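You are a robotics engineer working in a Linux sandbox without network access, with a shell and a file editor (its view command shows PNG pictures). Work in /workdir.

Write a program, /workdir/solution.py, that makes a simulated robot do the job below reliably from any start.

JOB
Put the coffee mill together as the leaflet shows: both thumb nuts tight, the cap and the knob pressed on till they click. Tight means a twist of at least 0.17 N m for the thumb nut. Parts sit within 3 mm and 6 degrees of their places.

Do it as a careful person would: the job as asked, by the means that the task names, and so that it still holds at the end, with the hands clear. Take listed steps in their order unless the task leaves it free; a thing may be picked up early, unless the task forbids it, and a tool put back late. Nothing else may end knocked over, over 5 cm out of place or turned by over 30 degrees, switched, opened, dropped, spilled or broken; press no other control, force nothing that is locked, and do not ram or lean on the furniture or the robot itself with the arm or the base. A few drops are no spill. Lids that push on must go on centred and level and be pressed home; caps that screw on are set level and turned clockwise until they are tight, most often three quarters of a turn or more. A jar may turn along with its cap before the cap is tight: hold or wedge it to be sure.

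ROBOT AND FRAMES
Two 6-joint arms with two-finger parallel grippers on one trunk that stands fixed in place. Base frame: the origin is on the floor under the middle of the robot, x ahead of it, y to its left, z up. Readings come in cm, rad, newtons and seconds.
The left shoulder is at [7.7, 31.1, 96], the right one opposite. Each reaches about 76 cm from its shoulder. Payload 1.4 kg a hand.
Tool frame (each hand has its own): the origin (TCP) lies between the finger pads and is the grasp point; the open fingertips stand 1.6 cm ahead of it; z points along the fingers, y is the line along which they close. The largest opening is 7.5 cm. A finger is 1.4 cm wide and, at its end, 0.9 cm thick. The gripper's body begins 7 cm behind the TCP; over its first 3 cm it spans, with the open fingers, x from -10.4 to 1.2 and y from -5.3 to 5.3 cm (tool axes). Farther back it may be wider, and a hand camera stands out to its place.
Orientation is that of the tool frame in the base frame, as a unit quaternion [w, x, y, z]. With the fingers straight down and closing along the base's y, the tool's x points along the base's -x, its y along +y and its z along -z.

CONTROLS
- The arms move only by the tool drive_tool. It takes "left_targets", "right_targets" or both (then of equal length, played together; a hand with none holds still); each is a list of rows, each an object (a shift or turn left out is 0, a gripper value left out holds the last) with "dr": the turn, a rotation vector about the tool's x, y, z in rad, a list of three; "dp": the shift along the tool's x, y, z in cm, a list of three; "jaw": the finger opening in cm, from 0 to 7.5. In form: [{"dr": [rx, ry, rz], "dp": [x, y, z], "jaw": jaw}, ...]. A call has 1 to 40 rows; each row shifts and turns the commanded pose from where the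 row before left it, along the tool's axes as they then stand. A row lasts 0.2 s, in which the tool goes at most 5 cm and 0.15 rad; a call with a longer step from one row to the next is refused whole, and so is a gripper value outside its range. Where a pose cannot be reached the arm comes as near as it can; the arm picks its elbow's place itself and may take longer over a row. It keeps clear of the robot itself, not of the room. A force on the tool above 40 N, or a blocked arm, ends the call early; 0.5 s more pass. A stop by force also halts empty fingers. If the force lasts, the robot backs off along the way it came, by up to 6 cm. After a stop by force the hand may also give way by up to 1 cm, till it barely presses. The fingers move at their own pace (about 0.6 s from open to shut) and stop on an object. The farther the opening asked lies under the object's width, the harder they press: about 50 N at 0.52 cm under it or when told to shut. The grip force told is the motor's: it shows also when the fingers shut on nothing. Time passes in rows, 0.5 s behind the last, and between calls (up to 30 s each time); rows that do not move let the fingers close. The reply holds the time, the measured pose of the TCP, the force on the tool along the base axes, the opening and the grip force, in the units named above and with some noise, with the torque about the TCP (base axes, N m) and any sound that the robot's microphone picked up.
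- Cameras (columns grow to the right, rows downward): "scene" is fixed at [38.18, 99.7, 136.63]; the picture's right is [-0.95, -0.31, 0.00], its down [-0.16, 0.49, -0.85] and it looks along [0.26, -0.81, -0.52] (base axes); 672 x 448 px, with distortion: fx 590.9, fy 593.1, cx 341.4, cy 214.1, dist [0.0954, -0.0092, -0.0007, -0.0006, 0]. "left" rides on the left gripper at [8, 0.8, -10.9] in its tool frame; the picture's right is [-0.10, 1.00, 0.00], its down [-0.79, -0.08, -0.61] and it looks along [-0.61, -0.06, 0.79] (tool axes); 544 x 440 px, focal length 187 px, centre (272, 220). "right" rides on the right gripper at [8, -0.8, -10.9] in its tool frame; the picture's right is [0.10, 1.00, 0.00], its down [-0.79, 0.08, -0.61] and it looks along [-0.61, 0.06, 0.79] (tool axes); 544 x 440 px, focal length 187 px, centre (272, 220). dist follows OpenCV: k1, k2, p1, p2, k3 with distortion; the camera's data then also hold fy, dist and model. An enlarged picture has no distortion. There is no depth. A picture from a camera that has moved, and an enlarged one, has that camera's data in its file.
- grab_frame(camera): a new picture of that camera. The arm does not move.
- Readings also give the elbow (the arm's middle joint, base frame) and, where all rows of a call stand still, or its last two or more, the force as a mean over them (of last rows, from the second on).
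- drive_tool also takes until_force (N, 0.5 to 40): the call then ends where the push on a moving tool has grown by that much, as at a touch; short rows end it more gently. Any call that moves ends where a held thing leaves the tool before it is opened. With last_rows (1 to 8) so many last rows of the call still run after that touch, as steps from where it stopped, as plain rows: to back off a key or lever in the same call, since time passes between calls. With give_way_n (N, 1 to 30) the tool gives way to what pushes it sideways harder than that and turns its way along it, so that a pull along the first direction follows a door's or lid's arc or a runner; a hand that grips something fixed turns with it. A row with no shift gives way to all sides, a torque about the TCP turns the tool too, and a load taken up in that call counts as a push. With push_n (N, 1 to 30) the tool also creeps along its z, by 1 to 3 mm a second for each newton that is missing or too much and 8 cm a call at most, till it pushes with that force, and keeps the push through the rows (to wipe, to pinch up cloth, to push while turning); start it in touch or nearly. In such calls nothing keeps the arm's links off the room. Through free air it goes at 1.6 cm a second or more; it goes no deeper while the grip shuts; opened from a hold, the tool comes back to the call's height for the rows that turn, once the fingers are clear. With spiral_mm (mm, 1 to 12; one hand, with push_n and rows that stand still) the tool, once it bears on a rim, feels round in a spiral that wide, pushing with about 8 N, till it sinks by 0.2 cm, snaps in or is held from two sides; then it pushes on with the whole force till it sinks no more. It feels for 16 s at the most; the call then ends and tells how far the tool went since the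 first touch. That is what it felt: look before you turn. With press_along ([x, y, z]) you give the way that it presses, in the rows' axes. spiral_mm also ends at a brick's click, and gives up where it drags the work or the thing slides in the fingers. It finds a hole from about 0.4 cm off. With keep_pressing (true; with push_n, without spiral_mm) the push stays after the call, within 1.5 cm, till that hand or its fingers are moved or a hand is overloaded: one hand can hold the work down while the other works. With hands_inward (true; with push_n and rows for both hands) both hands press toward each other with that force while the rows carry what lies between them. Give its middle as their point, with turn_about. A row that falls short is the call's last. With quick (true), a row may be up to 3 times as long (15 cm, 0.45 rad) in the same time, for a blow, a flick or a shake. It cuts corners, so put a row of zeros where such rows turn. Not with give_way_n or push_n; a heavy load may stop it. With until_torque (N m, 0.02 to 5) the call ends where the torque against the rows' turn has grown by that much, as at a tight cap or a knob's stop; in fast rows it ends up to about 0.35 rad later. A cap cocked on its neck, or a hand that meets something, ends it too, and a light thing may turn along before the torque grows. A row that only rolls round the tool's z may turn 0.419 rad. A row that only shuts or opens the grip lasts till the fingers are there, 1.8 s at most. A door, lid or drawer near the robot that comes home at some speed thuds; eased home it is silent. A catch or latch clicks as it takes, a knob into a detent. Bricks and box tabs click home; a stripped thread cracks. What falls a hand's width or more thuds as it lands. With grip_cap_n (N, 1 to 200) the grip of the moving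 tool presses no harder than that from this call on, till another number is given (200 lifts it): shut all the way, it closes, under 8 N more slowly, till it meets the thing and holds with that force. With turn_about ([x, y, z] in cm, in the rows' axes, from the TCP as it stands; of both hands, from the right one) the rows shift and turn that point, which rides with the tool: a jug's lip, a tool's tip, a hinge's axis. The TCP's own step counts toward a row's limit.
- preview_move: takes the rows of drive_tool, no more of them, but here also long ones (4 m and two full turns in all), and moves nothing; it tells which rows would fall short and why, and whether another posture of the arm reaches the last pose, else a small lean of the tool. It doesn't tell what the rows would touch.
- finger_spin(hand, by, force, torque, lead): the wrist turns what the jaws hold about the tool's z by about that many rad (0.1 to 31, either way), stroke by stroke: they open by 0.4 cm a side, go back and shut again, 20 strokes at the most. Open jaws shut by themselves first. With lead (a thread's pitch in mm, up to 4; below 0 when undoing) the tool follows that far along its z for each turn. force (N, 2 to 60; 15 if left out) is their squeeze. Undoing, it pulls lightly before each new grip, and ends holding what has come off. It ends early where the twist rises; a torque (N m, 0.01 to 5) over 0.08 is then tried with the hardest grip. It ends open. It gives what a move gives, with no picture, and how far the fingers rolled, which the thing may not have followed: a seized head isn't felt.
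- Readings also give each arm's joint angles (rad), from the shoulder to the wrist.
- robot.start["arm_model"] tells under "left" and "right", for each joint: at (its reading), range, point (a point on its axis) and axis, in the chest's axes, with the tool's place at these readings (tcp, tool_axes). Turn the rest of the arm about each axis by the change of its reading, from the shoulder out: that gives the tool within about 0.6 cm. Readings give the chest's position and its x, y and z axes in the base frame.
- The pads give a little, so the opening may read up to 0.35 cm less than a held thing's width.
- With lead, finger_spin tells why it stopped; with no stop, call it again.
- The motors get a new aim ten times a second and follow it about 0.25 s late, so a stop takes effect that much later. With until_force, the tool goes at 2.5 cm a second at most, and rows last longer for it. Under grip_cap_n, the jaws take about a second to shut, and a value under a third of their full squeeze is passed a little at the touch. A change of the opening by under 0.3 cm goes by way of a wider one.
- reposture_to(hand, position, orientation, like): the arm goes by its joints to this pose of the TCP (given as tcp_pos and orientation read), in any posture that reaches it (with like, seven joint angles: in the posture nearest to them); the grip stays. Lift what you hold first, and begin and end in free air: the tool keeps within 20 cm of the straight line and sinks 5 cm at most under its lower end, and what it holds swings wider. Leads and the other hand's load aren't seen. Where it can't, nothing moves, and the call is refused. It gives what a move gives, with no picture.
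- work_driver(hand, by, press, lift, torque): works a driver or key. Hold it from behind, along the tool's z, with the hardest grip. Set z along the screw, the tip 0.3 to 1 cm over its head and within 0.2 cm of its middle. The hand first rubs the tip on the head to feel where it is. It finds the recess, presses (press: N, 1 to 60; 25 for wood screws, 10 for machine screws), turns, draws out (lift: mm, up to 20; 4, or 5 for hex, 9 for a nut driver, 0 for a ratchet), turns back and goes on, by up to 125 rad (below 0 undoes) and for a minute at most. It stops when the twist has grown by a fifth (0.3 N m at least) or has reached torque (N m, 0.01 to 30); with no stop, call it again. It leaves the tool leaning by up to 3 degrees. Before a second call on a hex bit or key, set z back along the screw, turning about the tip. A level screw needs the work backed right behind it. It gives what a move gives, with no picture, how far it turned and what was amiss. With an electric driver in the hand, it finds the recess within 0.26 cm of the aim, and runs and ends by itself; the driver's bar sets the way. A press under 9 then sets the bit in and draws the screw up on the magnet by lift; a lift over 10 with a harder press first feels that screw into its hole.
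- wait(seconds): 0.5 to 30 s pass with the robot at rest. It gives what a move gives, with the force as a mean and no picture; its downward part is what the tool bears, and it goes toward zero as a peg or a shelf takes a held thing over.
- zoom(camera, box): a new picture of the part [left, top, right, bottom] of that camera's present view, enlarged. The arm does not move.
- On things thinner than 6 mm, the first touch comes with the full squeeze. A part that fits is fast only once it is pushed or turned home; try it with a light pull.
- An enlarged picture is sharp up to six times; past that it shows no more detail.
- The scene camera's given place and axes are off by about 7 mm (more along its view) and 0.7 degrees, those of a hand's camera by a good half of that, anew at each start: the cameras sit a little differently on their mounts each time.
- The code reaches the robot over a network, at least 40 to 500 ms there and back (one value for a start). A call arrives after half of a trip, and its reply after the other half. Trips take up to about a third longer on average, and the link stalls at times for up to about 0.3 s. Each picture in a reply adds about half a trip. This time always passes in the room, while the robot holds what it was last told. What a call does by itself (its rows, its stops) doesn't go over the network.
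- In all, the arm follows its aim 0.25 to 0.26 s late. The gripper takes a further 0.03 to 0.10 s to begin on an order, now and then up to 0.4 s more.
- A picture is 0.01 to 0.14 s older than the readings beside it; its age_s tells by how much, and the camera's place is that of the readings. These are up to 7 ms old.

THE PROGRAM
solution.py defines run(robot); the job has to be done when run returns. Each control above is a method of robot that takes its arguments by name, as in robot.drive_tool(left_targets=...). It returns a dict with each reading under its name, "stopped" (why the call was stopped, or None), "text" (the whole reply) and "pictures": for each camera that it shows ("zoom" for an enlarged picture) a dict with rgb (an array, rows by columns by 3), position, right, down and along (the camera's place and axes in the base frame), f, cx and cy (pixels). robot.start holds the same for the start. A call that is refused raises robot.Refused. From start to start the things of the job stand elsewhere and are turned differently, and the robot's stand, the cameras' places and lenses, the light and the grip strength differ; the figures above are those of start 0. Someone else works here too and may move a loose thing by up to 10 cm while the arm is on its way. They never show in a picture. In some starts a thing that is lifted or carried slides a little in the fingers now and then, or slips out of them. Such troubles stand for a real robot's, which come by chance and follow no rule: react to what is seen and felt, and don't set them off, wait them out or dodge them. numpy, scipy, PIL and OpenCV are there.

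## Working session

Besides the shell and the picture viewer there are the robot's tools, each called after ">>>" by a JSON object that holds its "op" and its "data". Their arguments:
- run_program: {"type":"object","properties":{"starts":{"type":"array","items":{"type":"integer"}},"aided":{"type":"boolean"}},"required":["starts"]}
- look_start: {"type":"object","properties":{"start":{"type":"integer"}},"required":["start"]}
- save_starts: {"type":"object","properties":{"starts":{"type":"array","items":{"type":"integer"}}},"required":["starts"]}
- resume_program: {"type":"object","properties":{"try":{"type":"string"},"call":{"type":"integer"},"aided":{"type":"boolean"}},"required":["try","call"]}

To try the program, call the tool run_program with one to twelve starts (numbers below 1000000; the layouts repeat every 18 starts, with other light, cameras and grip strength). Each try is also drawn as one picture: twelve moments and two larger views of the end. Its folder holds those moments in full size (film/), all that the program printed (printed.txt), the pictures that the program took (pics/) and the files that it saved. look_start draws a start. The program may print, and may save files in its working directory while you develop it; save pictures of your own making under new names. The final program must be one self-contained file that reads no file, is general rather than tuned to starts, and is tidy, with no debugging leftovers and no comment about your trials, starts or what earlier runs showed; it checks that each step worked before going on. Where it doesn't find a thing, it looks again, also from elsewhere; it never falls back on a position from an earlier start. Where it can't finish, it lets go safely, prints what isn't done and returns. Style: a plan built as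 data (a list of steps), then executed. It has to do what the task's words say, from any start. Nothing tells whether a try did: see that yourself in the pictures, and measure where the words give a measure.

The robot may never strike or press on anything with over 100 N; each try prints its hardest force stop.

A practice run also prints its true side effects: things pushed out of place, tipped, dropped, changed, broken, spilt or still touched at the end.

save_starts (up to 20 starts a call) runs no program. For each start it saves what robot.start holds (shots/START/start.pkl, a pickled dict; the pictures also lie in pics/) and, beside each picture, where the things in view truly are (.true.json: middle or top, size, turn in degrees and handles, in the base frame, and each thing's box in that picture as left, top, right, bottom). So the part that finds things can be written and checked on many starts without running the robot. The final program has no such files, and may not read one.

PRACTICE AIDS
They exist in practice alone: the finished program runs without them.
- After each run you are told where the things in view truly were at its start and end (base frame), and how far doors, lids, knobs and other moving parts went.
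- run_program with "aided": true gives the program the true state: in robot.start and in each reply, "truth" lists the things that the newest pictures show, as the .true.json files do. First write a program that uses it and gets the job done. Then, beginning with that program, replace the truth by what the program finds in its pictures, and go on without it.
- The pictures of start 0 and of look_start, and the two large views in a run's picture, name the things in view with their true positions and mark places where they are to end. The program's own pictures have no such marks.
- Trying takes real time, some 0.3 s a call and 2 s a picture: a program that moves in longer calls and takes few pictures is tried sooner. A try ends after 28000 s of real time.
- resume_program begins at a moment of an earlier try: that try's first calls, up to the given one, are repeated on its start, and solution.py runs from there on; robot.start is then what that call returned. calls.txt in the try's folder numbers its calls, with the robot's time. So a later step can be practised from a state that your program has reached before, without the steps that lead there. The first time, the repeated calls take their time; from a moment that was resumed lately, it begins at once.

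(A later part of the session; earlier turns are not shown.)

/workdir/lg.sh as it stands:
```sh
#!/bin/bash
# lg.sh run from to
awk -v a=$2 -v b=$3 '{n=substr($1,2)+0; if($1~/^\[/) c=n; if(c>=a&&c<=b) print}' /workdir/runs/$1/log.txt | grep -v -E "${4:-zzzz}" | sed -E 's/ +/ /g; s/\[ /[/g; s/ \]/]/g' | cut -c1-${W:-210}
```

```bash
cd /workdir; cat src/g_room.py; cat src/h_scout.py
```

```text
# ---------------------------------------------------------------- keeping clear of things

LIFT = 2.5 * UP


@functools.lru_cache(maxsize=None)
def hand_points(jaw):
    """Points on the outside of a hand, the closer together the nearer to its fingertips."""
    fingers = hand_shape(jaw, FINGER_BULK)
    fine, coarse = fingers.skin(0.5), fingers.skin(1.0)
    return np.vstack([fine[fine[:, 2] > -2], coarse[coarse[:, 2] <= -2], HAND_BULK.skin(1.3)])


def backed(tool, distance):
    return tool @ pose((0, 0, -distance))


def poised(tool):
    """Where a hand waits before it reaches for a part."""
    return shifted(backed(tool, 4.5), 1.5 * UP)


def between(a, b, spacing):
    count = int(size_of(gap_between(a, b)) / spacing) + 1
    return [blend(a, b, (k + 1) / count) for k in range(count)]


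def shortest_path(nodes, linked):
    """The poses that lead from the first node to the second one in few and short legs, or None."""
    length = np.array([[size_of(gap_between(a, b)) for b in nodes] for a in nodes])
    heap, reached = [(0.0, 0.0, [0])], set()
    while heap:
        _, cost, path = heapq.heappop(heap)
        last = path[-1]
        if last in reached or (len(path) > 1 and not linked(nodes[path[-2]], nodes[last])):
            continue
        if last == 1:
            return [nodes[k] for k in path[1:]]
        reached.add(last)
        for k in set(range(len(nodes))) - reached:
            total = cost + length[last, k] + 4
            heapq.heappush(heap, (total + length[k, 1] + 4 * (k != 1), total, path + [k]))
    return None


@dataclass
class Grasp:
    """A way to take a part from one pose to another."""

    arm: Arm
    score: float
    jaw: float          # the opening with which the fingers come
    hold: np.ndarray    # the tool in the part's frame
    source: np.ndarray  # the part's poses, of all that look the same
    goal: np.ndarray


class Planner(Bench):
    """Chooses grasps and ways for the hands."""

    berth = 8.0     # the room that the arms keep between them

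    def obstacles(self, *skipped):
        walls = [Body("tray", TRAY_WALLS, tray.T) for tray in self.trays] + [Body("robot", ROBOT_BODY)]
        return [body for body in self.solids + walls if body not in skipped]

    @staticmethod
    def room(points, poses, obstacles):
        """For the table and each obstacle, and for each pose, how far the points stay from it, up to 3 cm."""
        cloud = np.stack([apply(T, points) for T in poses])
        low, high = cloud.min(1), cloud.max(1)
        room = np.full((len(obstacles) + 1, len(poses)), 3.0)
        room[-1] = np.minimum(low[:, 2] - TABLE, 3)
        for row, body in zip(room, obstacles):
            corners = apply(body.world, list(itertools.product(*zip(body.shape.low, body.shape.high))))
            near, far, back = corners.min(0) - 3, corners.max(0) + 3, inv(body.world)
            for k in np.flatnonzero((high > near).all(1) & (low < far).all(1)):
                close = cloud[k][((cloud[k] > near) & (cloud[k] < far)).all(1)]
                row[k] = body.shape.distance(apply(back, close)).min(initial=3.0)
        return room

    def comfort(self, arm, poses, jaw, obstacles, picky=False):
        """How well the arm can work at all of these tool poses; -inf if it cannot.

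        picky: it must also keep its elbow bent and, at the first pose, stay on its side of the mill and see its fingertips.
        """
        aside = wrap(heading_of(poses[0]) - arm.azimuth(poses[0][:3, 3]))
        if abs(aside) > 85 * DEG or abs(poses[0][2, 1]) > 0.2 or poses[0][2, 2] > 0.05:
            return -math.inf
        q, ease = None, 0.45
        for T in poses:
            q = arm.joints_for(T, q)
            if q is None or (picky and q[2] < ELBOW_STEADY - 0.15):
                return -math.inf
            ease = min(ease, arm.linkage.ease(q))
        eye, *tips = apply(poses[0], [arm.camera.T[:3, 3], (0, jaw / 2, 1), (0, -jaw / 2, 1)])
        across = apply(inv(self.mill.T), poses[0][:3, 3])[0] * np.sign(arm.base[1])
        if picky and (across > 3 or len(in_sight(eye, np.array(tips), obstacles)) < 2):
            return -math.inf
        room = self.room(hand_points(round(jaw, 1)), poses, obstacles).min(1)
        if room.min() < -0.08 or ease < 0.08:
            return -math.inf
        return 3 * ease - 0.4 * aside ** 2 - (np.maximum(1.2 - room, 0) ** 2).sum() - 15 * max(0.12 - room.min(), 0)

    def ways_to_hold(self, part, T, lift, spare=SNUG, picky=False, among=None):
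        """The ways of holding a part that is at T and comes or goes by lift, as grasps that leave it where it is."""
        kind, obstacles, twins, ways = part.kind, self.obstacles(part), part.kind.twins(T), {}
        for arm, (number, hold) in itertools.product(self.arms, enumerate(kind.holds(part.toppled))):
            if among is not None and (arm, number) not in among:
                continue
            jaw = min(kind.width_in(hold, part.toppled) + spare, OPEN)
            comforts = [self.comfort(arm, [tool, shifted(tool, lift), poised(tool)], jaw, obstacles, picky)
                        for tool in np.array(twins) @ hold]
            if max(comforts) > -math.inf:
                twin, tilt = twins[np.argmax(comforts)], math.pi - lean_of(hold)
                ways[arm, number] = Grasp(arm, max(comforts) - 1.5 * (tilt - 33 * DEG) ** 2, jaw, hold, twin, twin)
        return ways

    def ways_to_lift(self, part, T, among=None):
        roomy = {} if part.toppled else self.ways_to_hold(part, T, LIFT, WIDE, among=among)
        return roomy or self.ways_to_hold(part, T, LIFT, among=among)

    def stroke(self, arm, place, hold, jaw, obstacles):
        """The widest range of headings, from high to low, through which a hand can swing round a place."""
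        middle = arm.azimuth(place)
        best, run, q = [], [], None
        for heading in middle + np.arange(88, -89, -2) * DEG:
            tool = pose(place, heading) @ hold
            q = arm.joints_for(tool, q)
            steady = q is not None and arm.linkage.ease(q) > 0.15 and q[2] > ELBOW_STEADY
            fits = steady and self.room(hand_points(jaw), [tool], obstacles).min() > 0.22
            run = run + [heading] if fits else []
            best = max(best, run, key=len)
        return (best[0], best[-1]) if best else (middle, middle)

    @staticmethod
    def best_grasp(sources, goals):
        """The best of the ways to hold a part that suit both its source and its goal, or None."""
        grasps = [Grasp(way.arm, way.score + goals[key].score, way.jaw, way.hold, way.source, goals[key].goal)
                  for key, way in sources.items() if key in goals]
        return max(grasps, key=lambda grasp: grasp.score, default=None)

    def free_spots(self, part, arms):
        """Places on the trays with room for the part and a hand, those first that are near to all of the arms."""
        spots = np.vstack([apply(tray.T, level_grid(UP * TRAY_FLOOR, 15, 1.5)) for tray in self.trays])
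        room = np.min([body.shape.distance(apply(inv(body.world), spots)) - 2 for body in self.solids if body is not part], axis=0)
        inner = np.max([(TRAY.high - np.abs(apply(inv(tray.T), spots)))[:, :2].min(1) - 1.3 for tray in self.trays], axis=0)
        spots = spots[np.minimum(room, inner) > min(part.shape.high[:2]) + 0.5]
        far = np.max([np.linalg.norm((spots - arm.base)[:, :2], axis=1) for arm in arms], axis=0)
        chosen = []
        for spot in spots[np.argsort(far)]:
            if all(norm(spot - other) > 3.5 for other in chosen):
                chosen.append(spot)
        return chosen

    def route(self, arm, goal, jaw):
        """Waypoints that take the hand and its load to the goal, with more room the farther they are from both ends."""
        points, other = hand_points(round(jaw, 1)), arm.other
        if arm.held:
            points = np.vstack([points, apply(arm.held.T, arm.held.kind.skin)])
        obstacles = self.obstacles(arm.held) + [other.fingers, Body("hand", HAND_BULK, other.T)]
        apart = min(arm.gap_to_other(arm.q) - 0.5, self.berth - 2)
        ends = [(T[:3, 3], self.room(points, [T], obstacles).min()) for T in (arm.T, goal)]

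        def passable(poses, growth):
            places = np.array([T[:3, 3] for T in poses])
            wanted = np.min([room - 0.1 + growth * np.linalg.norm(places - end, axis=1) for end, room in ends], axis=0)
            if (self.room(points, poses, obstacles).min(0) < np.minimum(wanted, 1.3 + 4 * growth)).any():
                return False
            q = None
            return all((q := arm.joints_for(T, q)) is not None and arm.gap_to_other(q) > apart for T in poses[::-3])

        stops = [shifted(T, rise * UP + pull * unit((arm.base - T[:3, 3]) * [1, 1, 0]))
                 for T in (arm.T, goal) for rise in (0, 4, 9, 15, 22) for pull in (0, 7, 15) if rise or pull]
        stops += [backed(T, back) for T in (arm.T, goal) for back in (5, 10)]
        for growth in (0.3, 0.1, 0.0):
            nodes = [arm.T, goal] + [T for T in stops if passable([T], growth)]
            path = shortest_path(nodes, lambda a, b: passable(between(a, b, 1.5), growth))
            if path:
                return path
        raise Trouble(f"the {arm.side} hand finds no free way")

    def make_way(self, arm, poses):
        """Rests the other hand if it is near where this one is to go."""
        joints = [arm.joints_for(T) for T in poses]
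        if any(q is not None and arm.gap_to_other(q) < self.berth for q in joints):
            self.rest(arm.other)

    def travel(self, arm, goal, jaw=None):
        self.make_way(arm, between(arm.T, goal, 8))
        arm.move(*self.route(arm, goal, max(arm.jaw, jaw or 0)), jaw=jaw)

    @staticmethod
    def viewpoint(arm, middle, heading, distance, height, tilt):
        """The tool pose that has the camera at a level distance from a place and a height over the table."""
        eye = np.r_[middle[:2] - distance * np.array([math.cos(heading), math.sin(heading)]), TABLE + height]
        return finger_pose(arm.camera.T[:3, 3], eye, heading, tilt * DEG)

    def rest(self, arm):
        """Takes a hand out of the way, to its own side."""
        goal = tool_pose((30, 1.4 * arm.base[1], 100), 0, 20 * DEG)
        if size_of(gap_between(arm.T, goal)) > 4:
            arm.move(*self.route(arm, goal, arm.jaw))

    def watch(self, arm, part, work=()):
        """Puts a hand where its camera has a side view of a part on the mill, or of where the other hand is to hold it."""
        other, middle = arm.other, self.mill.place
        busy = [q for T in (other.T, *work) if (q := other.joints_for(T)) is not None]
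        tool = work[-1] if work else other.T
        points = apply(tool @ part.T if work else part.world, part.kind.skin)
        screens = [body for body in self.solids if body is not part] + [Body("hand", shape, tool) for shape in (other.fingers.shape, PALM)]
        views = []
        for aside, distance in itertools.product(range(-35, 36, 10), (35, 41, 47)):
            heading = arm.azimuth(middle) + aside * DEG
            view = self.viewpoint(arm, middle, heading, distance, 27, 40)
            seen = len(in_sight(apply(view, arm.camera.T[:3, 3]), points, screens))
            views.append((seen * (0.3 + abs(math.sin(heading - heading_of(tool)))) / distance, view))
        for _, view in sorted(views, key=lambda entry: -entry[0]):
            if self.comfort(arm, [view], OPEN, self.obstacles()) > -1 and \
                    all(arm.gap_to_other(arm.joints_for(view), q) > self.berth + 1 for q in busy):
                if size_of(gap_between(arm.T, view)) > 4:
                    arm.move(*self.route(arm, view, OPEN), jaw=OPEN)
                    self.orient(arm)
                    self.focus_on_mill(arm)
                return
        self.rest(arm)


# ---------------------------------------------------------------- looking round

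class Scout(Planner):
    """Takes the cameras to where they can find things."""

    asides = 0, 25, -25     # degrees; each search begins from another of these sides

    def get_bearings(self):
        """Finds the cameras on the hands, then the mill, a tray on each side of it and the parts on the trays."""
        for arm in self.arms:
            side = np.sign(arm.base[1])
            views = [tool_pose((x, side * y, 101), -side * heading * DEG, tilt * DEG)
                     for x, y, heading, tilt in ((36, 22, 15, 25), (32, 26, 30, 32), (33, 15, 0, 32), (38, 32, 45, 25))]
            self.try_views(arm, views, lambda: (self.place_camera(arm), self.find_mill(arm)))
        for arm in self.arms:
            middle = self.beside_mill(arm)
            views = [self.viewpoint(arm, middle, arm.azimuth(middle) + aside * DEG, distance, 32, 30)
                     for aside, distance in ((0, 30), (25, 32), (-25, 32), (0, 24))]
            self.try_views(arm, views, lambda: self.find_tray(arm))
        self.look_round(lambda: not self.missing(), at_first=True)

    def try_views(self, arm, views, action):
        for attempt, view in enumerate(views, 1):
            try:
                self.travel(arm, view, OPEN)
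                return action()
            except Trouble:
                if attempt == len(views):
                    raise

    def missing(self):
        return [kind for kind in KINDS.values() for _ in range(kind.count - sum(part.kind is kind for part in self.parts))]

    def look_over(self, arm, middle, aside, at_first):
        """Searches the bench round a place for the parts whose places are not known. At first they all stand upright."""
        view = self.viewpoint(arm, middle, arm.azimuth(middle) + aside * DEG, 28, 31, 30)
        if size_of(gap_between(arm.T, view)) > 6:
            self.travel(arm, view, OPEN)
        self.orient(arm)
        picture = arm.picture(middle + 3 * UP, 17)
        picture.camera = Body("camera", None, arm.camera.world)
        for kind in self.missing():
            self.find_part(arm, kind, picture, middle, 17, at_first)

    def look_round(self, done, at_first=False):
        """Looks over the trays from several sides, then over the table round them, till done tells that it is enough."""
        places = [(arm, tray.place, aside) for aside in self.asides for arm, tray in zip(self.arms, self.trays)]
        self.asides = self.asides[1:] + self.asides[:1]
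        if not at_first:
            places += [(arm, self.mill.place + (ahead, math.copysign(out, arm.base[1]), 0), 0)
                       for ahead, out in ((-10, 8), (-8, 40), (10, 12)) for arm in self.arms]
        for place in places:
            if done():
                break
            with contextlib.suppress(Trouble):
                self.look_over(*place, at_first)

    def find(self, kind):
        """A loose part of the kind, looked for from more and more places if none is known."""
        def loose():
            return [part for part in self.parts if part.kind is kind and not part.seat]

        if not loose():
            self.look_round(loose)
        if not loose():
            raise Trouble(f"the {kind.name} is nowhere to be seen")
        return loose()[0]
```

```bash
cd /workdir; grep -n "STEP\|PRINT" runs/039_start134/log.txt | cut -c1-160; W=190 ./lg.sh 039_start134 250 300 "learn|creep|resync"
```

```text
60:[36 65s] === STEP fit grounds cup
111:[76 134s] === STEP push_home grounds cup
132:[92 154s] === STEP fit spindle
183:[132 202s] === STEP fit cone burr
245:[185 266s] === STEP fit ring burr
261:[195 286s] PRINT fit ring burr: the part slipped out of the left hand
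269:[201 292s] === STEP fit ring burr
333:[252 369s] === STEP fit coil spring
359:[272 398s] PRINT fit coil spring: the left hand finds no free way
381:[287 428s] === STEP fit coil spring
458:[351 513s] === STEP fit hopper
476:[363 540s] PRINT fit hopper: the part slipped out of the right hand
484:[369 547s] === STEP fit hopper
511:[389 585s] PRINT fit hopper: the part slipped out of the right hand
519:[395 592s] === STEP fit hopper
586:[444 669s] === STEP fit thumb nut
643:[487 734s] === STEP tighten thumb nut
926:[660 1146s] === STEP fit thumb nut
1018:[729 1252s] === STEP tighten thumb nut
1286:[885 1626s] === STEP fit hopper cover
1351:[937 1695s] === STEP fit setting ring
1400:[976 1754s] === STEP fit crank
1455:[1019 1826s] === STEP press_on spindle cap
1533:[1082 1910s] === STEP press_on crank knob
1604:[1139 1986s] PRINT The mill is put together.
[252 369s] CHECK ring burr True 0.03 0.72 [-0.01 -0. 7.93 -0.13 -0.28 1.25]
[252 369s] STATE coil spring 252
[252 369s] === STEP fit coil spring
[252 369s] pick coil spring left score 1.42 tilt 35 heads [0. -11.99]
[252 369s] route left [[46.0, 7.0, 92.0], [57.0, 35.0, 82.0]] cpu 0.5
[253 379s] play left 17 at [56.75 34.74 81.78] lag [-0.3 0.42 -0.21 0.49 -0.36 -0.44] sag [-0.06 -0.09 -0.02 0.07 -0.01 0.02] F [-1.8 -0.3 -0.2] jaw 7.5
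[255 379s] examine coil spring 0.64 [60.01 35.02 74.58] -0.0 hue [0.1 -0.16]
[257 382s] play left 3 at [58.45 34.88 78.63] lag [0.04 0.84 -0.34 -0.94 0.29 -0.37] sag [-0.07 -0.11 0. 0.05 -0.01 0.01] F [-0.4 -0.2 0.2] jaw 4.01
[258 383s] play left 4 at [59.27 35.2 76.99] lag [-0.02 0.88 -0.41 -0.92 0.38 -0.06] sag [-0.08 -0.1 0.01 0.03 -0.01 0.01] F [-1.7 -0.2 -0.2] jaw 4.01
[259 384s] play left 1 at [59.48 35.07 76.97] lag [0.13 0.65 0.48 -0.45 0.26 0.28] sag [-0.07 -0.09 0.01 0.02 -0.01 0.01] F [0.2 0. 1.] jaw 4.01
[260 385s] play left 1 at [59.26 35.08 76.71] lag [0.15 0.46 0.47 -0.22 0.24 0.26] sag [-0.07 -0.09 0.01 0.02 -0.01 0.01] F [-0.7 0.7 0.8] jaw 4.01
[260 385s] settle 0.5 2 [-0.01 -0.06 0.01 -0.01 0.82 -0.05]
[261 388s] play left 0 at [59.14 35.09 76.61] lag [0.17 0.51 0.15 -0.03 0.24 0.15] sag [-0.07 -0.09 0.01 0.02 -0.01 0.01] F [-1.4 -0.2 0.5] jaw 1.55
[262 389s] play left 3 at [58.9 35.18 78.94] lag [-0.05 -0.54 -1.13 1.02 0.26 0.15] sag [-0.07 -0.09 0.01 0.02 -0.01 0.01] F [0.6 -0.7 -0.8] jaw 1.55
[263 389s] inspect 0.69 inhand [0.4 0.04 0.8 13.76 1.12 -0.08]
[263 389s] route left [[53.0, 8.0, 100.0], [53.0, 4.0, 97.0]] cpu 0.4
[264 396s] play left 19 at [53.19 4.49 97.35] lag [0.57 0.63 1.15 -1.22 0.58 0.66] sag [-0.06 -0.07 -0.02 0.04 -0.01 0.01] F [1.6 -0.4 0.5] jaw 1.55
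[264 396s] route right [[37.0, -10.0, 98.0]] cpu 0.4
[265 398s] play right 5 at [36.65 -10.15 97.73] lag [0.33 -0.44 0.62 -0.52 -0.16 0.18] sag [0.01 0.01 0.03 -0.06 -0.02 0.04] F [1.8 0.9 -0.7] jaw 7.5
[269 398s] inspect 0.7 inhand [0.28 0.04 0.09 -11.09 -2.12 -0.99]
[272 398s] sight {'coil spring': [0.62, 0.67, 0.57], 'mill': [0.77], 'spindle': [0.61, 0.71, 0.75], 'cone burr': [0.71]} inhand [0.28 0.05 0.09 -11.35 -2.15 -2.08] part [-0.19 0.37 21.41 -10
[272 398s] PRINT fit coil spring: the left hand finds no free way
[273 406s] play left 1 at [53.12 4.63 97.39] lag [-0.06 0.34 -0.48 0.05 0.3 0.35] sag [-0.05 -0.08 0.01 0.01 0.01 0.03] F [1.2 -0.5 0.5] jaw 1.55
[273 406s] PUT coil spring [41.02 -12.68 74.5] lean 11 -> 0
[273 406s] route right [[30.0, -42.0, 100.0]] cpu 0.6
[274 411s] play right 15 at [29.91 -41.97 99.93] lag [-0.07 0.72 -0.72 0.52 0.44 -0.07] sag [0.01 0.04 0.03 -0.06 -0.04 0.03] F [-1.2 1.1 -0.4] jaw 7.5
[274 411s] route left [[47.0, 8.0, 101.0], [40.0, -12.0, 79.0]] cpu 0.8
[275 416s] play left 18 at [40.53 -11.67 79.09] lag [0.32 1.03 -1.25 -0.12 0.4 0.36] sag [-0.05 -0.08 0.01 0.01 0.01 0.03] F [-0.9 2.4 1.5] jaw 1.55
[277 416s] inspect 0.63 inhand [0.36 0.04 -0.01 0.11 -0.23 -2.65]
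[279 420s] play left 3 at [40.47 -11.75 77.08] lag [0.11 0.92 0.14 -0.42 0.03 0.38] sag [-0.04 -0.05 -0.02 0.04 0.01 0.04] F [0.6 -0.5 1.1] jaw 1.55
[279 420s] settle 0.2 0 [-0.03 -0.07 -0.07 -0.02 0.3 -0.15]
[280 421s] play left 2 at [40.46 -11.58 76.61] lag [-0.04 1.51 -0.49 0.22 -0.34 0.26] sag [-0.04 -0.04 -0.04 0.06 -0.01 0.04] F [-1.6 1. 1.7] jaw 1.55
[281 422s] play left 1 at [40.49 -11.58 76.65] lag [-0.01 0.07 -0.05 0.09 0. -0.] sag [-0.04 -0.04 -0.04 0.06 -0.01 0.04] F [-1. 0.9 -0.4] jaw 1.55
[282 424s] play left 1 at [40.45 -11.61 76.64] lag [-0.04 0.06 -0.05 0.09 0.01 -0.] sag [-0.04 -0.04 -0.04 0.06 -0.01 0.04] F [0.3 -0.2 0.] jaw 2.85
[283 425s] play left 3 at [39.99 -11.03 77.76] lag [-0.25 -1.12 1.12 -0.08 -0.44 -0.49] sag [-0.04 -0.04 -0.04 0.06 -0.01 0.04] F [1.7 -1.1 0.7] jaw 2.85
[284 426s] play left 2 at [39.34 -9.43 80.48] lag [0.13 -0.9 0.32 0.8 0.05 -0.08] sag [-0.04 -0.04 -0.04 0.06 -0.01 0.04] F [0.6 -0.8 0.1] jaw 2.85
[285 428s] play left 0 at [39.23 -9.3 80.37] lag [0.12 -0.81 0.02 0.78 0.03 -0.1] sag [-0.03 -0.05 -0.05 0.07 0.01 0.06] F [1.5 -1.6 -1.3] jaw 7.5
[287 428s] examine coil spring 0.58 [40.81 -12.41 74.59] -59.7 hue [0.11 -0.18]
[287 428s] STATE coil spring 287
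[287 428s] === STEP fit coil spring
[287 428s] pick coil spring left score 1.49 tilt 35 heads [-44.7 -12.91]
[287 428s] route left [[38.0, -10.0, 82.0]] cpu 0.4
[288 434s] play left 2 at [38.62 -9.75 81.77] lag [0.39 0.75 -0.87 0.88 0.31 0.5] sag [-0.03 -0.05 -0.05 0.07 0.01 0.06] F [-1.7 1.9 0.7] jaw 7.5
[290 434s] examine coil spring 0.66 [40.66 -12.37 74.69] -44.7 hue [0.1 -0.17]
[291 436s] play left 3 at [39.8 -11.22 78.58] lag [0.35 0.8 -0.9 0.19 0.29 0.19] sag [-0.02 -0.05 -0.08 0.08 0.01 0.07] F [-1.4 2. 0.5] jaw 3.99
[292 438s] play left 4 at [40.25 -11.73 76.98] lag [0.23 0.82 -0.59 0.1 0.14 -0.41] sag [-0.01 -0.05 -0.11 0.11 0.01 0.07] F [-0.9 1.9 0.5] jaw 3.99
[293 439s] play left 1 at [40.05 -11.75 76.73] lag [0.18 0.67 -0.07 -0.12 -0.22 -0.15] sag [-0.01 -0.04 -0.11 0.11 0.01 0.06] F [0.2 -1.2 0.] jaw 3.99
[293 439s] settle 0.7 1 [0.08 -0.09 0.09 0.44 -0.04 0.17]
[294 441s] play left 0 at [39.99 -11.76 76.6] lag [0.16 0.63 -0.41 0.36 -0.1 -0.15] sag [-0.01 -0.04 -0.11 0.11 0.01 0.06] F [0.2 0.2 0.3] jaw 1.57
[295 442s] play left 3 at [39.81 -11.47 78.83] lag [-0.14 -0.59 -1.28 0.89 -0.12 -0.17] sag [-0.01 -0.04 -0.11 0.11 0.01 0.06] F [0.1 0.1 -0.6] jaw 1.57
[296 442s] inspect 0.68 inhand [0.7 0.03 0.08 2.2 -0.88 0.9]
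[296 442s] route left [[52.0, 3.0, 102.0], [52.0, 3.0, 98.0]] cpu 0.6
[297 448s] play left 15 at [51.83 3.12 97.51] lag [-0.27 -1.62 1.3 -1.17 0.27 0.14] sag [0. -0.03 -0.14 0.12 0.01 0.06] F [2.4 -1.6 1.3] jaw 1.57
[297 448s] route right [[45.0, -17.0, 98.0]] cpu 0.4
[299 454s] play right 13 at [45.09 -16.6 97.35] lag [0.19 0.76 -0.92 0.66 -0.5 -0.56] sag [0.02 0.03 0.02 -0.06 -0.03 0.05] F [-1.3 0.2 -0.8] jaw 7.5
```

```bash
cd /workdir; sed -n 58,224p src/a_geom.py; cat src/c_parts.py
```

```text
def from_twist(x):
    return pose(x[:3], rot(x[3:]))


def to_twist(T):
    return np.r_[T[:3, 3], rotvec(T[:3, :3])]


def shifted(T, shift):
    return pose(T[:3, 3] + shift, T[:3, :3])


def turned(T, vector, about):
    """T turned by a rotation vector (base axes) about a point."""
    R = rot(vector)
    return pose(R @ (T[:3, 3] - about) + about, R @ T[:3, :3])


def yaw_of(T):
    return math.atan2(T[1, 0] - T[0, 1], T[0, 0] + T[1, 1])


def lean_of(T):
    return math.acos(np.clip(T[2, 2], -1, 1))


def leaning(heading, lean):
    """The turn that tips an upright axis toward a heading."""
    return rot(UP * heading) @ rot([0, lean, 0])


def releaning(T, heading, lean):
    """The turn of a pose whose axis is tipped anew, toward a heading, and not rolled meanwhile."""
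    return leaning(heading, lean) @ leaning(math.atan2(T[1, 2], T[0, 2]), lean_of(T)).T @ T[:3, :3]


def tool_pose(position, heading, tilt):
    """Fingers leaning forward by tilt toward the heading, closing along a level line."""
    return pose(position, leaning(heading, -tilt) @ np.diag([-1.0, 1.0, -1.0]))


def finger_pose(point, position, heading, tilt):
    """The tool pose that has a point of the tool at a position."""
    T = tool_pose((0, 0, 0), heading, tilt)
    return shifted(T, position - apply(T, point))


def heading_of(tool):
    return math.atan2(-tool[0, 1], tool[1, 1])


# ---------------------------------------------------------------- shapes

def loft(rings):
    """A closed solid through rings of points, from the bottom ring out, up and in to the top ring."""
    rings = np.asarray(rings, float)
    m, n = rings.shape[:2]
    points = np.vstack([rings.reshape(-1, 3), rings[0].mean(0), rings[-1].mean(0)])
    i = np.arange(n)
    j = (i + 1) % n
    faces = [np.c_[j, i, np.full(n, m * n)], np.c_[i + (m - 1) * n, j + (m - 1) * n, np.full(n, m * n + 1)]]
    for k in range(0, (m - 1) * n, n):
        faces += [np.c_[i + k, j + k, j + k + n], np.c_[i + k, j + k + n, i + k + n]]
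    return points, np.vstack(faces)


def circle(radius, z, n=40):
    a = np.arange(n) * 2 * math.pi / n
    return np.c_[radius * np.cos(a), radius * np.sin(a), np.full(n, z)]


def rectangle(half_x, half_y, z, corner=0.0):
    if not corner:
        return np.array([[half_x, half_y, z], [-half_x, half_y, z], [-half_x, -half_y, z], [half_x, -half_y, z]])
    a = (np.arange(4)[:, None] + np.linspace(0, 1, 5)).ravel() * math.pi / 2
    return np.repeat(rectangle(half_x - corner, half_y - corner, z), 5, 0) + corner * np.c_[np.cos(a), np.sin(a), 0 * a]


def lathe(*profile, n=40):
    return loft([circle(r, z, n) for r, z in profile])


def block(half_x, half_y, low, high, corner=0.0, fillet=0.0):
    if not fillet:
        return loft([rectangle(half_x, half_y, z, corner) for z in (low, high)])
    arc = [(fillet * (1 - math.sin(a)), fillet * (1 - math.cos(a))) for a in np.linspace(0, math.pi / 2, 4)]
    levels = [(inset, low + rise) for inset, rise in arc] + [(inset, high - rise) for inset, rise in arc[::-1]]
    return loft([rectangle(half_x - d, half_y - d, z, max(corner - d, 0.01)) for d, z in levels])


def placed(solid, position, turn=None):
    return apply(pose(position, turn), solid[0]), solid[1]


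def bounds(points):
    middle, half = (points.max(0) + points.min(0)) / 2, np.ptp(points, axis=0) / 2
    return middle, half, np.hypot(*(points - middle)[:, :2].T).max() < 1.02 * half[:2].min()


class Shape:
    """Solids, plus closed lines drawn on them, that can tell which edges a camera sees."""

    def __init__(self, solids, lines=(), crease=40 * DEG):
        starts = np.cumsum([0] + [len(points) for points, _ in solids] + [len(line) for line in lines])
        self.points = np.vstack([points for points, _ in solids] + list(lines))
        self.faces = np.vstack([faces + start for (_, faces), start in zip(solids, starts)])
        a, b, c = self.points[self.faces].transpose(1, 0, 2)
        normals = np.cross(b - a, c - a)
        self.areas = np.linalg.norm(normals, axis=1) + 1e-12
        self.normals = normals / self.areas[:, None]
        self.levels = (self.normals * a).sum(1)
        edges = np.sort(self.faces[:, [0, 1, 1, 2, 2, 0]].reshape(-1, 2), axis=1)
        order = np.lexsort(edges.T)
        self.edges = edges[order[::2]]
        self.sides = order.reshape(-1, 2) // 3
        self.sharp = (self.normals[self.sides[:, 0]] * self.normals[self.sides[:, 1]]).sum(1) < math.cos(crease)
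        loops = [start + np.arange(len(line)) for line, start in zip(lines, starts[len(solids):])]
        self.lines = np.vstack([np.zeros((0, 2), int)] + [np.c_[loop, np.roll(loop, 1)] for loop in loops])
        self.low, self.high = self.points.min(0), self.points.max(0)
        self.middle = (self.low + self.high) / 2
        self.reach = float(np.linalg.norm(self.points - self.middle, axis=1).max())
        self.bounds = [bounds(points) for points, _ in solids]

    def distance(self, points):
        """How far each point lies outside the boxes and upright cylinders round the solids."""
        nearest = np.full(len(points), np.inf)
        for middle, half, is_round in self.bounds:
            gaps = np.abs(points - middle) - half
            if is_round:
                gaps[:, :2] = np.c_[np.hypot(*(points - middle)[:, :2].T) - half[0], np.full(len(points), -9.0)]
            nearest = np.minimum(nearest, np.linalg.norm(np.maximum(gaps, 0), axis=1) + np.minimum(gaps.max(1), 0))
        return nearest

    def resting(self, spot, turn):
        """The pose in which the shape, so turned, rests on a floor with its middle over a spot."""
        return pose(spot - turn @ self.middle * [1, 1, 0] - UP * (self.points @ turn[2]).min(), turn)

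    def skin(self, spacing):
        """Points on the surface, about a spacing apart."""
        rng = np.random.default_rng(0)
        count = int(2 * self.areas.sum() / spacing ** 2)
        faces = self.faces[rng.choice(len(self.faces), count, p=self.areas / self.areas.sum())]
        points = np.vstack([self.points, (self.points[faces] * rng.dirichlet(np.ones(3), count)[..., None]).sum(1)])
        return points[np.unique(np.round(points / spacing), axis=0, return_index=True)[1]]

    def edges_from(self, eye):
        front = (self.normals @ eye > self.levels)[self.sides]
        return np.vstack([self.edges[(front[:, 0] != front[:, 1]) | (self.sharp & front[:, 0])], self.lines])

    def hides(self, eye, points, slack=0.08):
        """Which of the points lie behind this shape, seen from the eye."""
        rays = points - eye
        lengths = np.linalg.norm(rays, axis=1)
        rays = rays / lengths[:, None]
        along = rays @ (self.middle - eye)
        near = np.flatnonzero(norm(self.middle - eye) ** 2 - along ** 2 < self.reach ** 2)
        hidden = np.zeros(len(points), bool)
        front = self.normals @ eye > self.levels
        if len(near) and front.any():
            a, b, c = (self.points[self.faces[front]] - eye).transpose(1, 0, 2)
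            d = rays[near]
            ray, face = np.nonzero((d @ np.cross(a, b).T <= 0) & (d @ np.cross(b, c).T <= 0) & (d @ np.cross(c, a).T <= 0))
            normals = self.normals[front][face]
            depth = (normals * a[face]).sum(1) / np.minimum((normals * d[ray]).sum(1), -1e-9)
            hidden[near[ray[(depth > 0) & (depth < lengths[near[ray]] - slack)]]] = True
        return hidden


# ---------------------------------------------------------------- what the things look like

OPEN = 7.5
WIDE, SNUG = 2.4, 1.2   # by how much the fingers open round a part: where it stands free, and where room is short
TABLE = 74.0
TRAY_FLOOR = 0.5
MILL_TOP = 9.45
POCKET_FLOOR = 7.9
STUD_X, STUD_TOP = 6.0, 11.22
SPINDLE_COLLAR, SPINDLE_SHOULDER, SPINDLE_LENGTH = 1.7, 12.85, 13.8
CRANK_PIN_X, CRANK_BAR, CRANK_PIN_TOP = 7.15, 0.95, 2.75


def pin(radius, low, high):
    return lathe((radius, low), (radius, high - 0.11), (radius - 0.11, high), n=16)


def front_line(half_x, low, high, y):
    return np.array([[half_x, y, low], [-half_x, y, low], [-half_x, y, high], [half_x, y, high]])


def round_shape(profile, hole=None, crease=40):
    return Shape([lathe(*profile, n=32)], [circle(hole, profile[-1][1], 32)] if hole else [], crease * DEG)


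def mill_shape():
    levels = ((7.5, 5.5, 1.0), (7.5, 5.5, MILL_TOP), (2.26, 2.26, MILL_TOP), (2.26, 2.26, POCKET_FLOOR))
    studs = [placed(pin(0.25, MILL_TOP, STUD_TOP), (x, 0, 0)) for x in (STUD_X, -STUD_X)]
    return Shape([block(8.5, 6.5, 0, 1.0, 1.2, 0.13), loft([rectangle(*level) for level in levels])] + studs,
                 [front_line(3.01, 1.3, 5.1, -5.5), front_line(3.53, 6.49, 8.53, -5.52), circle(0.46, POCKET_FLOOR, 20)])


def drawer_shape():
    levels = ((2.87, 4.3, 0.02, 0.3), (2.87, 4.3, 3.55, 0.3), (2.51, 3.94, 3.55, 0.05), (2.51, 3.94, 0.4, 0.05))
    knob = lathe((0.7, -2.67), (0.9, -2.47), (0.9, -1.75), (0.49, -1.46), (0.49, -0.76), n=20)
    return Shape([placed(loft([rectangle(*level) for level in levels]), (0, 4.3, 0)),
                  placed(block(3.49, 0.38, 0, 4.3, 0.15, 0.14), (0, -0.38, 0)),
                  placed(knob, (0, 0, 2.16), rot([-math.pi / 2, 0, 0]))])


def spindle_shape():
    shaft = loft([rectangle(0.4, 0.4, 2.12), rectangle(0.4, 0.4, SPINDLE_SHOULDER - 0.11), rectangle(0.3, 0.3, SPINDLE_SHOULDER)])
    return Shape([shaft, pin(0.3, SPINDLE_SHOULDER, SPINDLE_LENGTH), lathe((0.8, SPINDLE_COLLAR), (0.8, 2.12), n=24),
                  lathe((0.3, 0), (0.41, 0.11), (0.41, SPINDLE_COLLAR), n=16)])


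def cone_shape():
    profile = ((1.365, 0), (1.365, 0.1), (0.89, 2.47), (0.89, 3.47), (0.78, 3.58))
    return Shape([lathe(*profile, n=32)], [rectangle(0.425, 0.425, 3.58)], 50 * DEG)


def ring_shape():
    return Shape([block(2.2, 2.2, 0, 1.52, 0.16, 0.15),
                  lathe((2.15, 1.52), (2.15, 2.82), (2.0, 2.97), (1.59, 2.97), (1.59, 0.01), n=32)])


def hopper_shape():
    cup = lathe((2.62, 0), (2.62, 1.65), (2.95, 3.3), (2.95, 5.49), (2.68, 5.49), (2.35, 0.5), n=32)
    return Shape([block(7.3, 1.1, 0, 0.34), cup], [circle(0.36, 0.34, 16) + [x, 0, 0] for x in (STUD_X, -STUD_X)])


def crank_shape():
    hub = lathe((1.0, 0), (1.08, 0.08), (1.08, 1.22), (1.0, 1.3), n=24)
    return Shape([hub, placed(block(3.63, 0.635, 0.35, CRANK_BAR, 0.3), (4.33, 0, 0)),
                  placed(pin(0.345, CRANK_BAR, CRANK_PIN_TOP), (CRANK_PIN_X, 0, 0))], [rectangle(0.42, 0.42, 1.3)], 60 * DEG)


# Sections of a finger: z, near x, far x, inner y, outer y at the near and the far side. As it looks, and the room that it needs.
FINGER_LOOK = ((-6.6, 0.57, -7.9, 0.58, 2.68, 1.5), (-5.4, 0.57, -7.04, 0.58, 2.53, 1.5),
               (-1.06, 0.545, -3.01, 0.07, 0.74, 0.74), (1.6, 0.52, -0.65, 0.0, 0.285, 0.285))
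FINGER_BULK = ((-5.7, 0.7, -10.0, 0.0, 2.6, 2.0), (1.0, 0.7, -2.0, 0.0, 1.1, 1.1), (1.6, 0.7, -0.7, 0.0, 0.9, 0.9))


def hand_shape(jaw, sections=FINGER_LOOK):
    """Both fingers in the tool frame, at an opening."""
    finger = np.array([[[near, inner, z], [near, outer, z], [far, far_outer, z], [far, inner, z]]
                       for z, near, far, inner, outer, far_outer in sections]) + [0, jaw / 2, 0]
    return Shape([loft(finger), loft((finger * [1, -1, 1])[:, ::-1])], crease=130 * DEG)


MILL = mill_shape()
TRAY = Shape([block(12.97, 16.02, 0, 0.93, 1.36, 0.11)])
TRAY_WALLS = Shape([block(13, 16, 0, TRAY_FLOOR)] + [placed(block(0.4, 16, 0, 0.93), (x, 0, 0)) for x in (12.6, -12.6)]
                   + [placed(block(13, 0.4, 0, 0.93), (0, y, 0)) for y in (15.6, -15.6)])
STANDS = {"spindle": Shape([lathe((0.9, 0), (0.9, SPINDLE_COLLAR), n=24)]),
          "coil spring": Shape([lathe((0.5, 0), (0.5, 0.9), n=16)]),
          "crank": Shape([placed(block(0.5, 1.6, -1.0, high), (x, 0, 0)) for x, high in ((0, 0), (6.5, 0.35))])}
PALM = Shape([placed(block(4.9, 7.0, -10.0, -5.7), (-3.6, 0, 0)), placed(block(3.2, 3.2, -26.0, -10.0), (-4.4, 0, 0))])
HAND_BULK = Shape([placed(block(5.8, 5.4, -10.0, -6.3), (-4.6, 0, 0)), placed(block(3.6, 3.6, -27.0, -10.0), (-4.4, 0, 0)),
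                   placed(block(4.2, 2.2, -14.0, -9.7), (5.4, 0, 0))])
ROBOT_BODY = Shape([block(17.0, 60, 0, 86)] + [placed(lathe((8, 86), (8, 99), n=16), (6, y, 0)) for y in (30, -30)])
FINGER_CORNER = np.array([0.4, 0.0, 1.6])       # the lowest point of a finger that leans forward
FINGER_NOSE = np.array([-0.65, 0.0, 1.6])       # and its foremost one
FINGER_PAD = np.array([0.05, 0.0, 1.3])         # where it holds a part that has toppled


@dataclass(eq=False)
class Kind:
    """A sort of part. Its frame has the origin at its foot, on the axis along which it is fitted."""

    name: str
    shape: Shape
    period: int         # degrees of turn after which it looks the same; 0 if round
    colour: tuple       # log of red over green and of blue over green, in white light
    grip: tuple         # where the fingers' lowest corners go
    width: float        # between the pads
    weight: float       # N
    headings: tuple = (0,)      # degrees, from which the hand may take it
    tilts: tuple = (20, 25, 30, 35, 40, 45, 50)
    leans: tuple = ()   # degrees, by which its axis may lean when it has toppled
    brim: tuple = ()    # height and width of the brim by which a flat part is turned over
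    count: int = 1

    def skin(self):
        return self.shape.skin(0.45)

    @property
    def plain_period(self):
        """The period as far as it shows from afar."""
        return self.period * (self.name not in ("spindle", "cone burr"))

    def holds(self, toppled):
        """The tool poses, in the part's frame, that grip it: from the side and above or, if it has toppled, from all round."""
        if not toppled:
            return [finger_pose(FINGER_CORNER, self.grip - rot(UP * heading * DEG) @ [0.15, 0, 0], heading * DEG, tilt * DEG)
                    for heading in self.headings for tilt in self.tilts]
        by_the_ends = [pose(self.shape.middle, rot(UP * angle * DEG) @ rot([flip * DEG, 0, 0])) @ pose(-FINGER_PAD)
                       for angle in (0, 5, 10) for flip in (90, -90)]
        point = self.brim[0] * UP if self.brim else self.grip + 0.5 * UP
        return [finger_pose(FINGER_PAD, point, heading * DEG, tilt * DEG)
                for heading in self.headings for tilt in range(-180, 180, 5)] + by_the_ends * (not self.period)

    def width_in(self, hold, toppled):
        if abs(hold[2, 1]) > 0.5:
            return self.shape.high[2]
        return self.brim[1] if toppled and self.brim else self.width

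    def twins(self, T):
        """The poses that look the same as T."""
        return [T @ pose(turn=angle * DEG) for angle in range(0, 360, self.period or 15)]

    def swung(self, T):
        """T and, for the crank, whose far end moves much with a small turn, the poses turned a little from it."""
        return [T @ pose(turn=angle * DEG) for angle in ((0, 4, -4, 9, -9) if self.name == "crank" else (0,))]

    def colour_gap(self, hue):
        """The distance of a hue from the kind's, which may look paler or deeper by the light."""
        colour = np.array(self.colour, float)
        depth = np.clip(hue @ colour / (colour @ colour + 1e-9), 0.65, 1.6)
        return np.linalg.norm(hue - np.multiply.outer(depth, colour), axis=-1)


KINDS = {kind.name: kind for kind in (
    Kind("grounds cup", drawer_shape(), 360, (0.35, -0.72), (0, 2.55, 2.65), 5.74, 0.7, (90,), (45,)),
    Kind("hopper", hopper_shape(), 180, (0.6, -0.6), (0, 0, 3.3), 5.9, 2.0, range(0, 180, 15), range(25, 61, 5)),
    Kind("crank", crank_shape(), 360, (0.06, -0.12), (0, 0, 0.35), 2.15, 0.7, (-22, -11, 0, 11, 22, 169, 180, 191)),
    Kind("spindle", spindle_shape(), 90, (0.05, -0.1), (0, 0, 6.5), 0.8, 0.65, leans=(92,)),
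    Kind("ring burr", ring_shape(), 90, (0, -0.04), (0, 0, 2.0), 4.3, 1.9, range(0, 90, 15), leans=(90, 180)),
    Kind("hopper cover", round_shape(((2.6, 0), (2.6, 0.58), (3.0, 0.58), (3.0, 0.88), (1.2, 1.0), (1.2, 2.08)), 0.6),
         0, (0.07, -0.12), (0, 0, 1.35), 2.4, 0.5, leans=(180,), brim=(0.7, 6.0)),
    Kind("cone burr", cone_shape(), 90, (0.1, -0.2), (0, 0, 2.45), 1.78, 0.55, range(0, 90, 15), leans=(98, 180)),
    Kind("setting ring", round_shape(((1.7, 0), (1.7, 1.05), (1.55, 1.2)), 0.6, 50), 0, (-0.53, -0.92), (0, 0, 0.4), 3.4, 0.2),
    Kind("crank knob", round_shape(((1.0, 0), (1.0, 0.8), (1.4, 1.6), (1.4, 2.8), (1.155, 3.3), (0.6, 3.55)), crease=70),
         0, (1.0, -0.15), (0, 0, 1.45), 2.8, 0.15, leans=(90,)),
    Kind("thumb nut", round_shape(((0.85, 0), (0.85, 0.56), (1.175, 0.56), (1.175, 1.59)), 0.32),
         0, (0.23, -0.8), (0, 0, 0.6), 2.35, 0.35, leans=(60, 90, 180), count=2),
    Kind("coil spring", round_shape(((0.72, 0), (0.82, 0.1), (0.82, 2.2), (0.74, 2.3)), 0.65, 60),
         0, (0.07, -0.1), (0, 0, 0.6), 1.65, 0.0, leans=(90,)),
    Kind("spindle cap", round_shape(((0.9, 0), (0.9, 1.19), (0.7, 1.56))),
         0, (0.17, -0.8), (0, 0, 0.42), 1.8, 0.2, leans=(90, 118, 180)),
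)}
```

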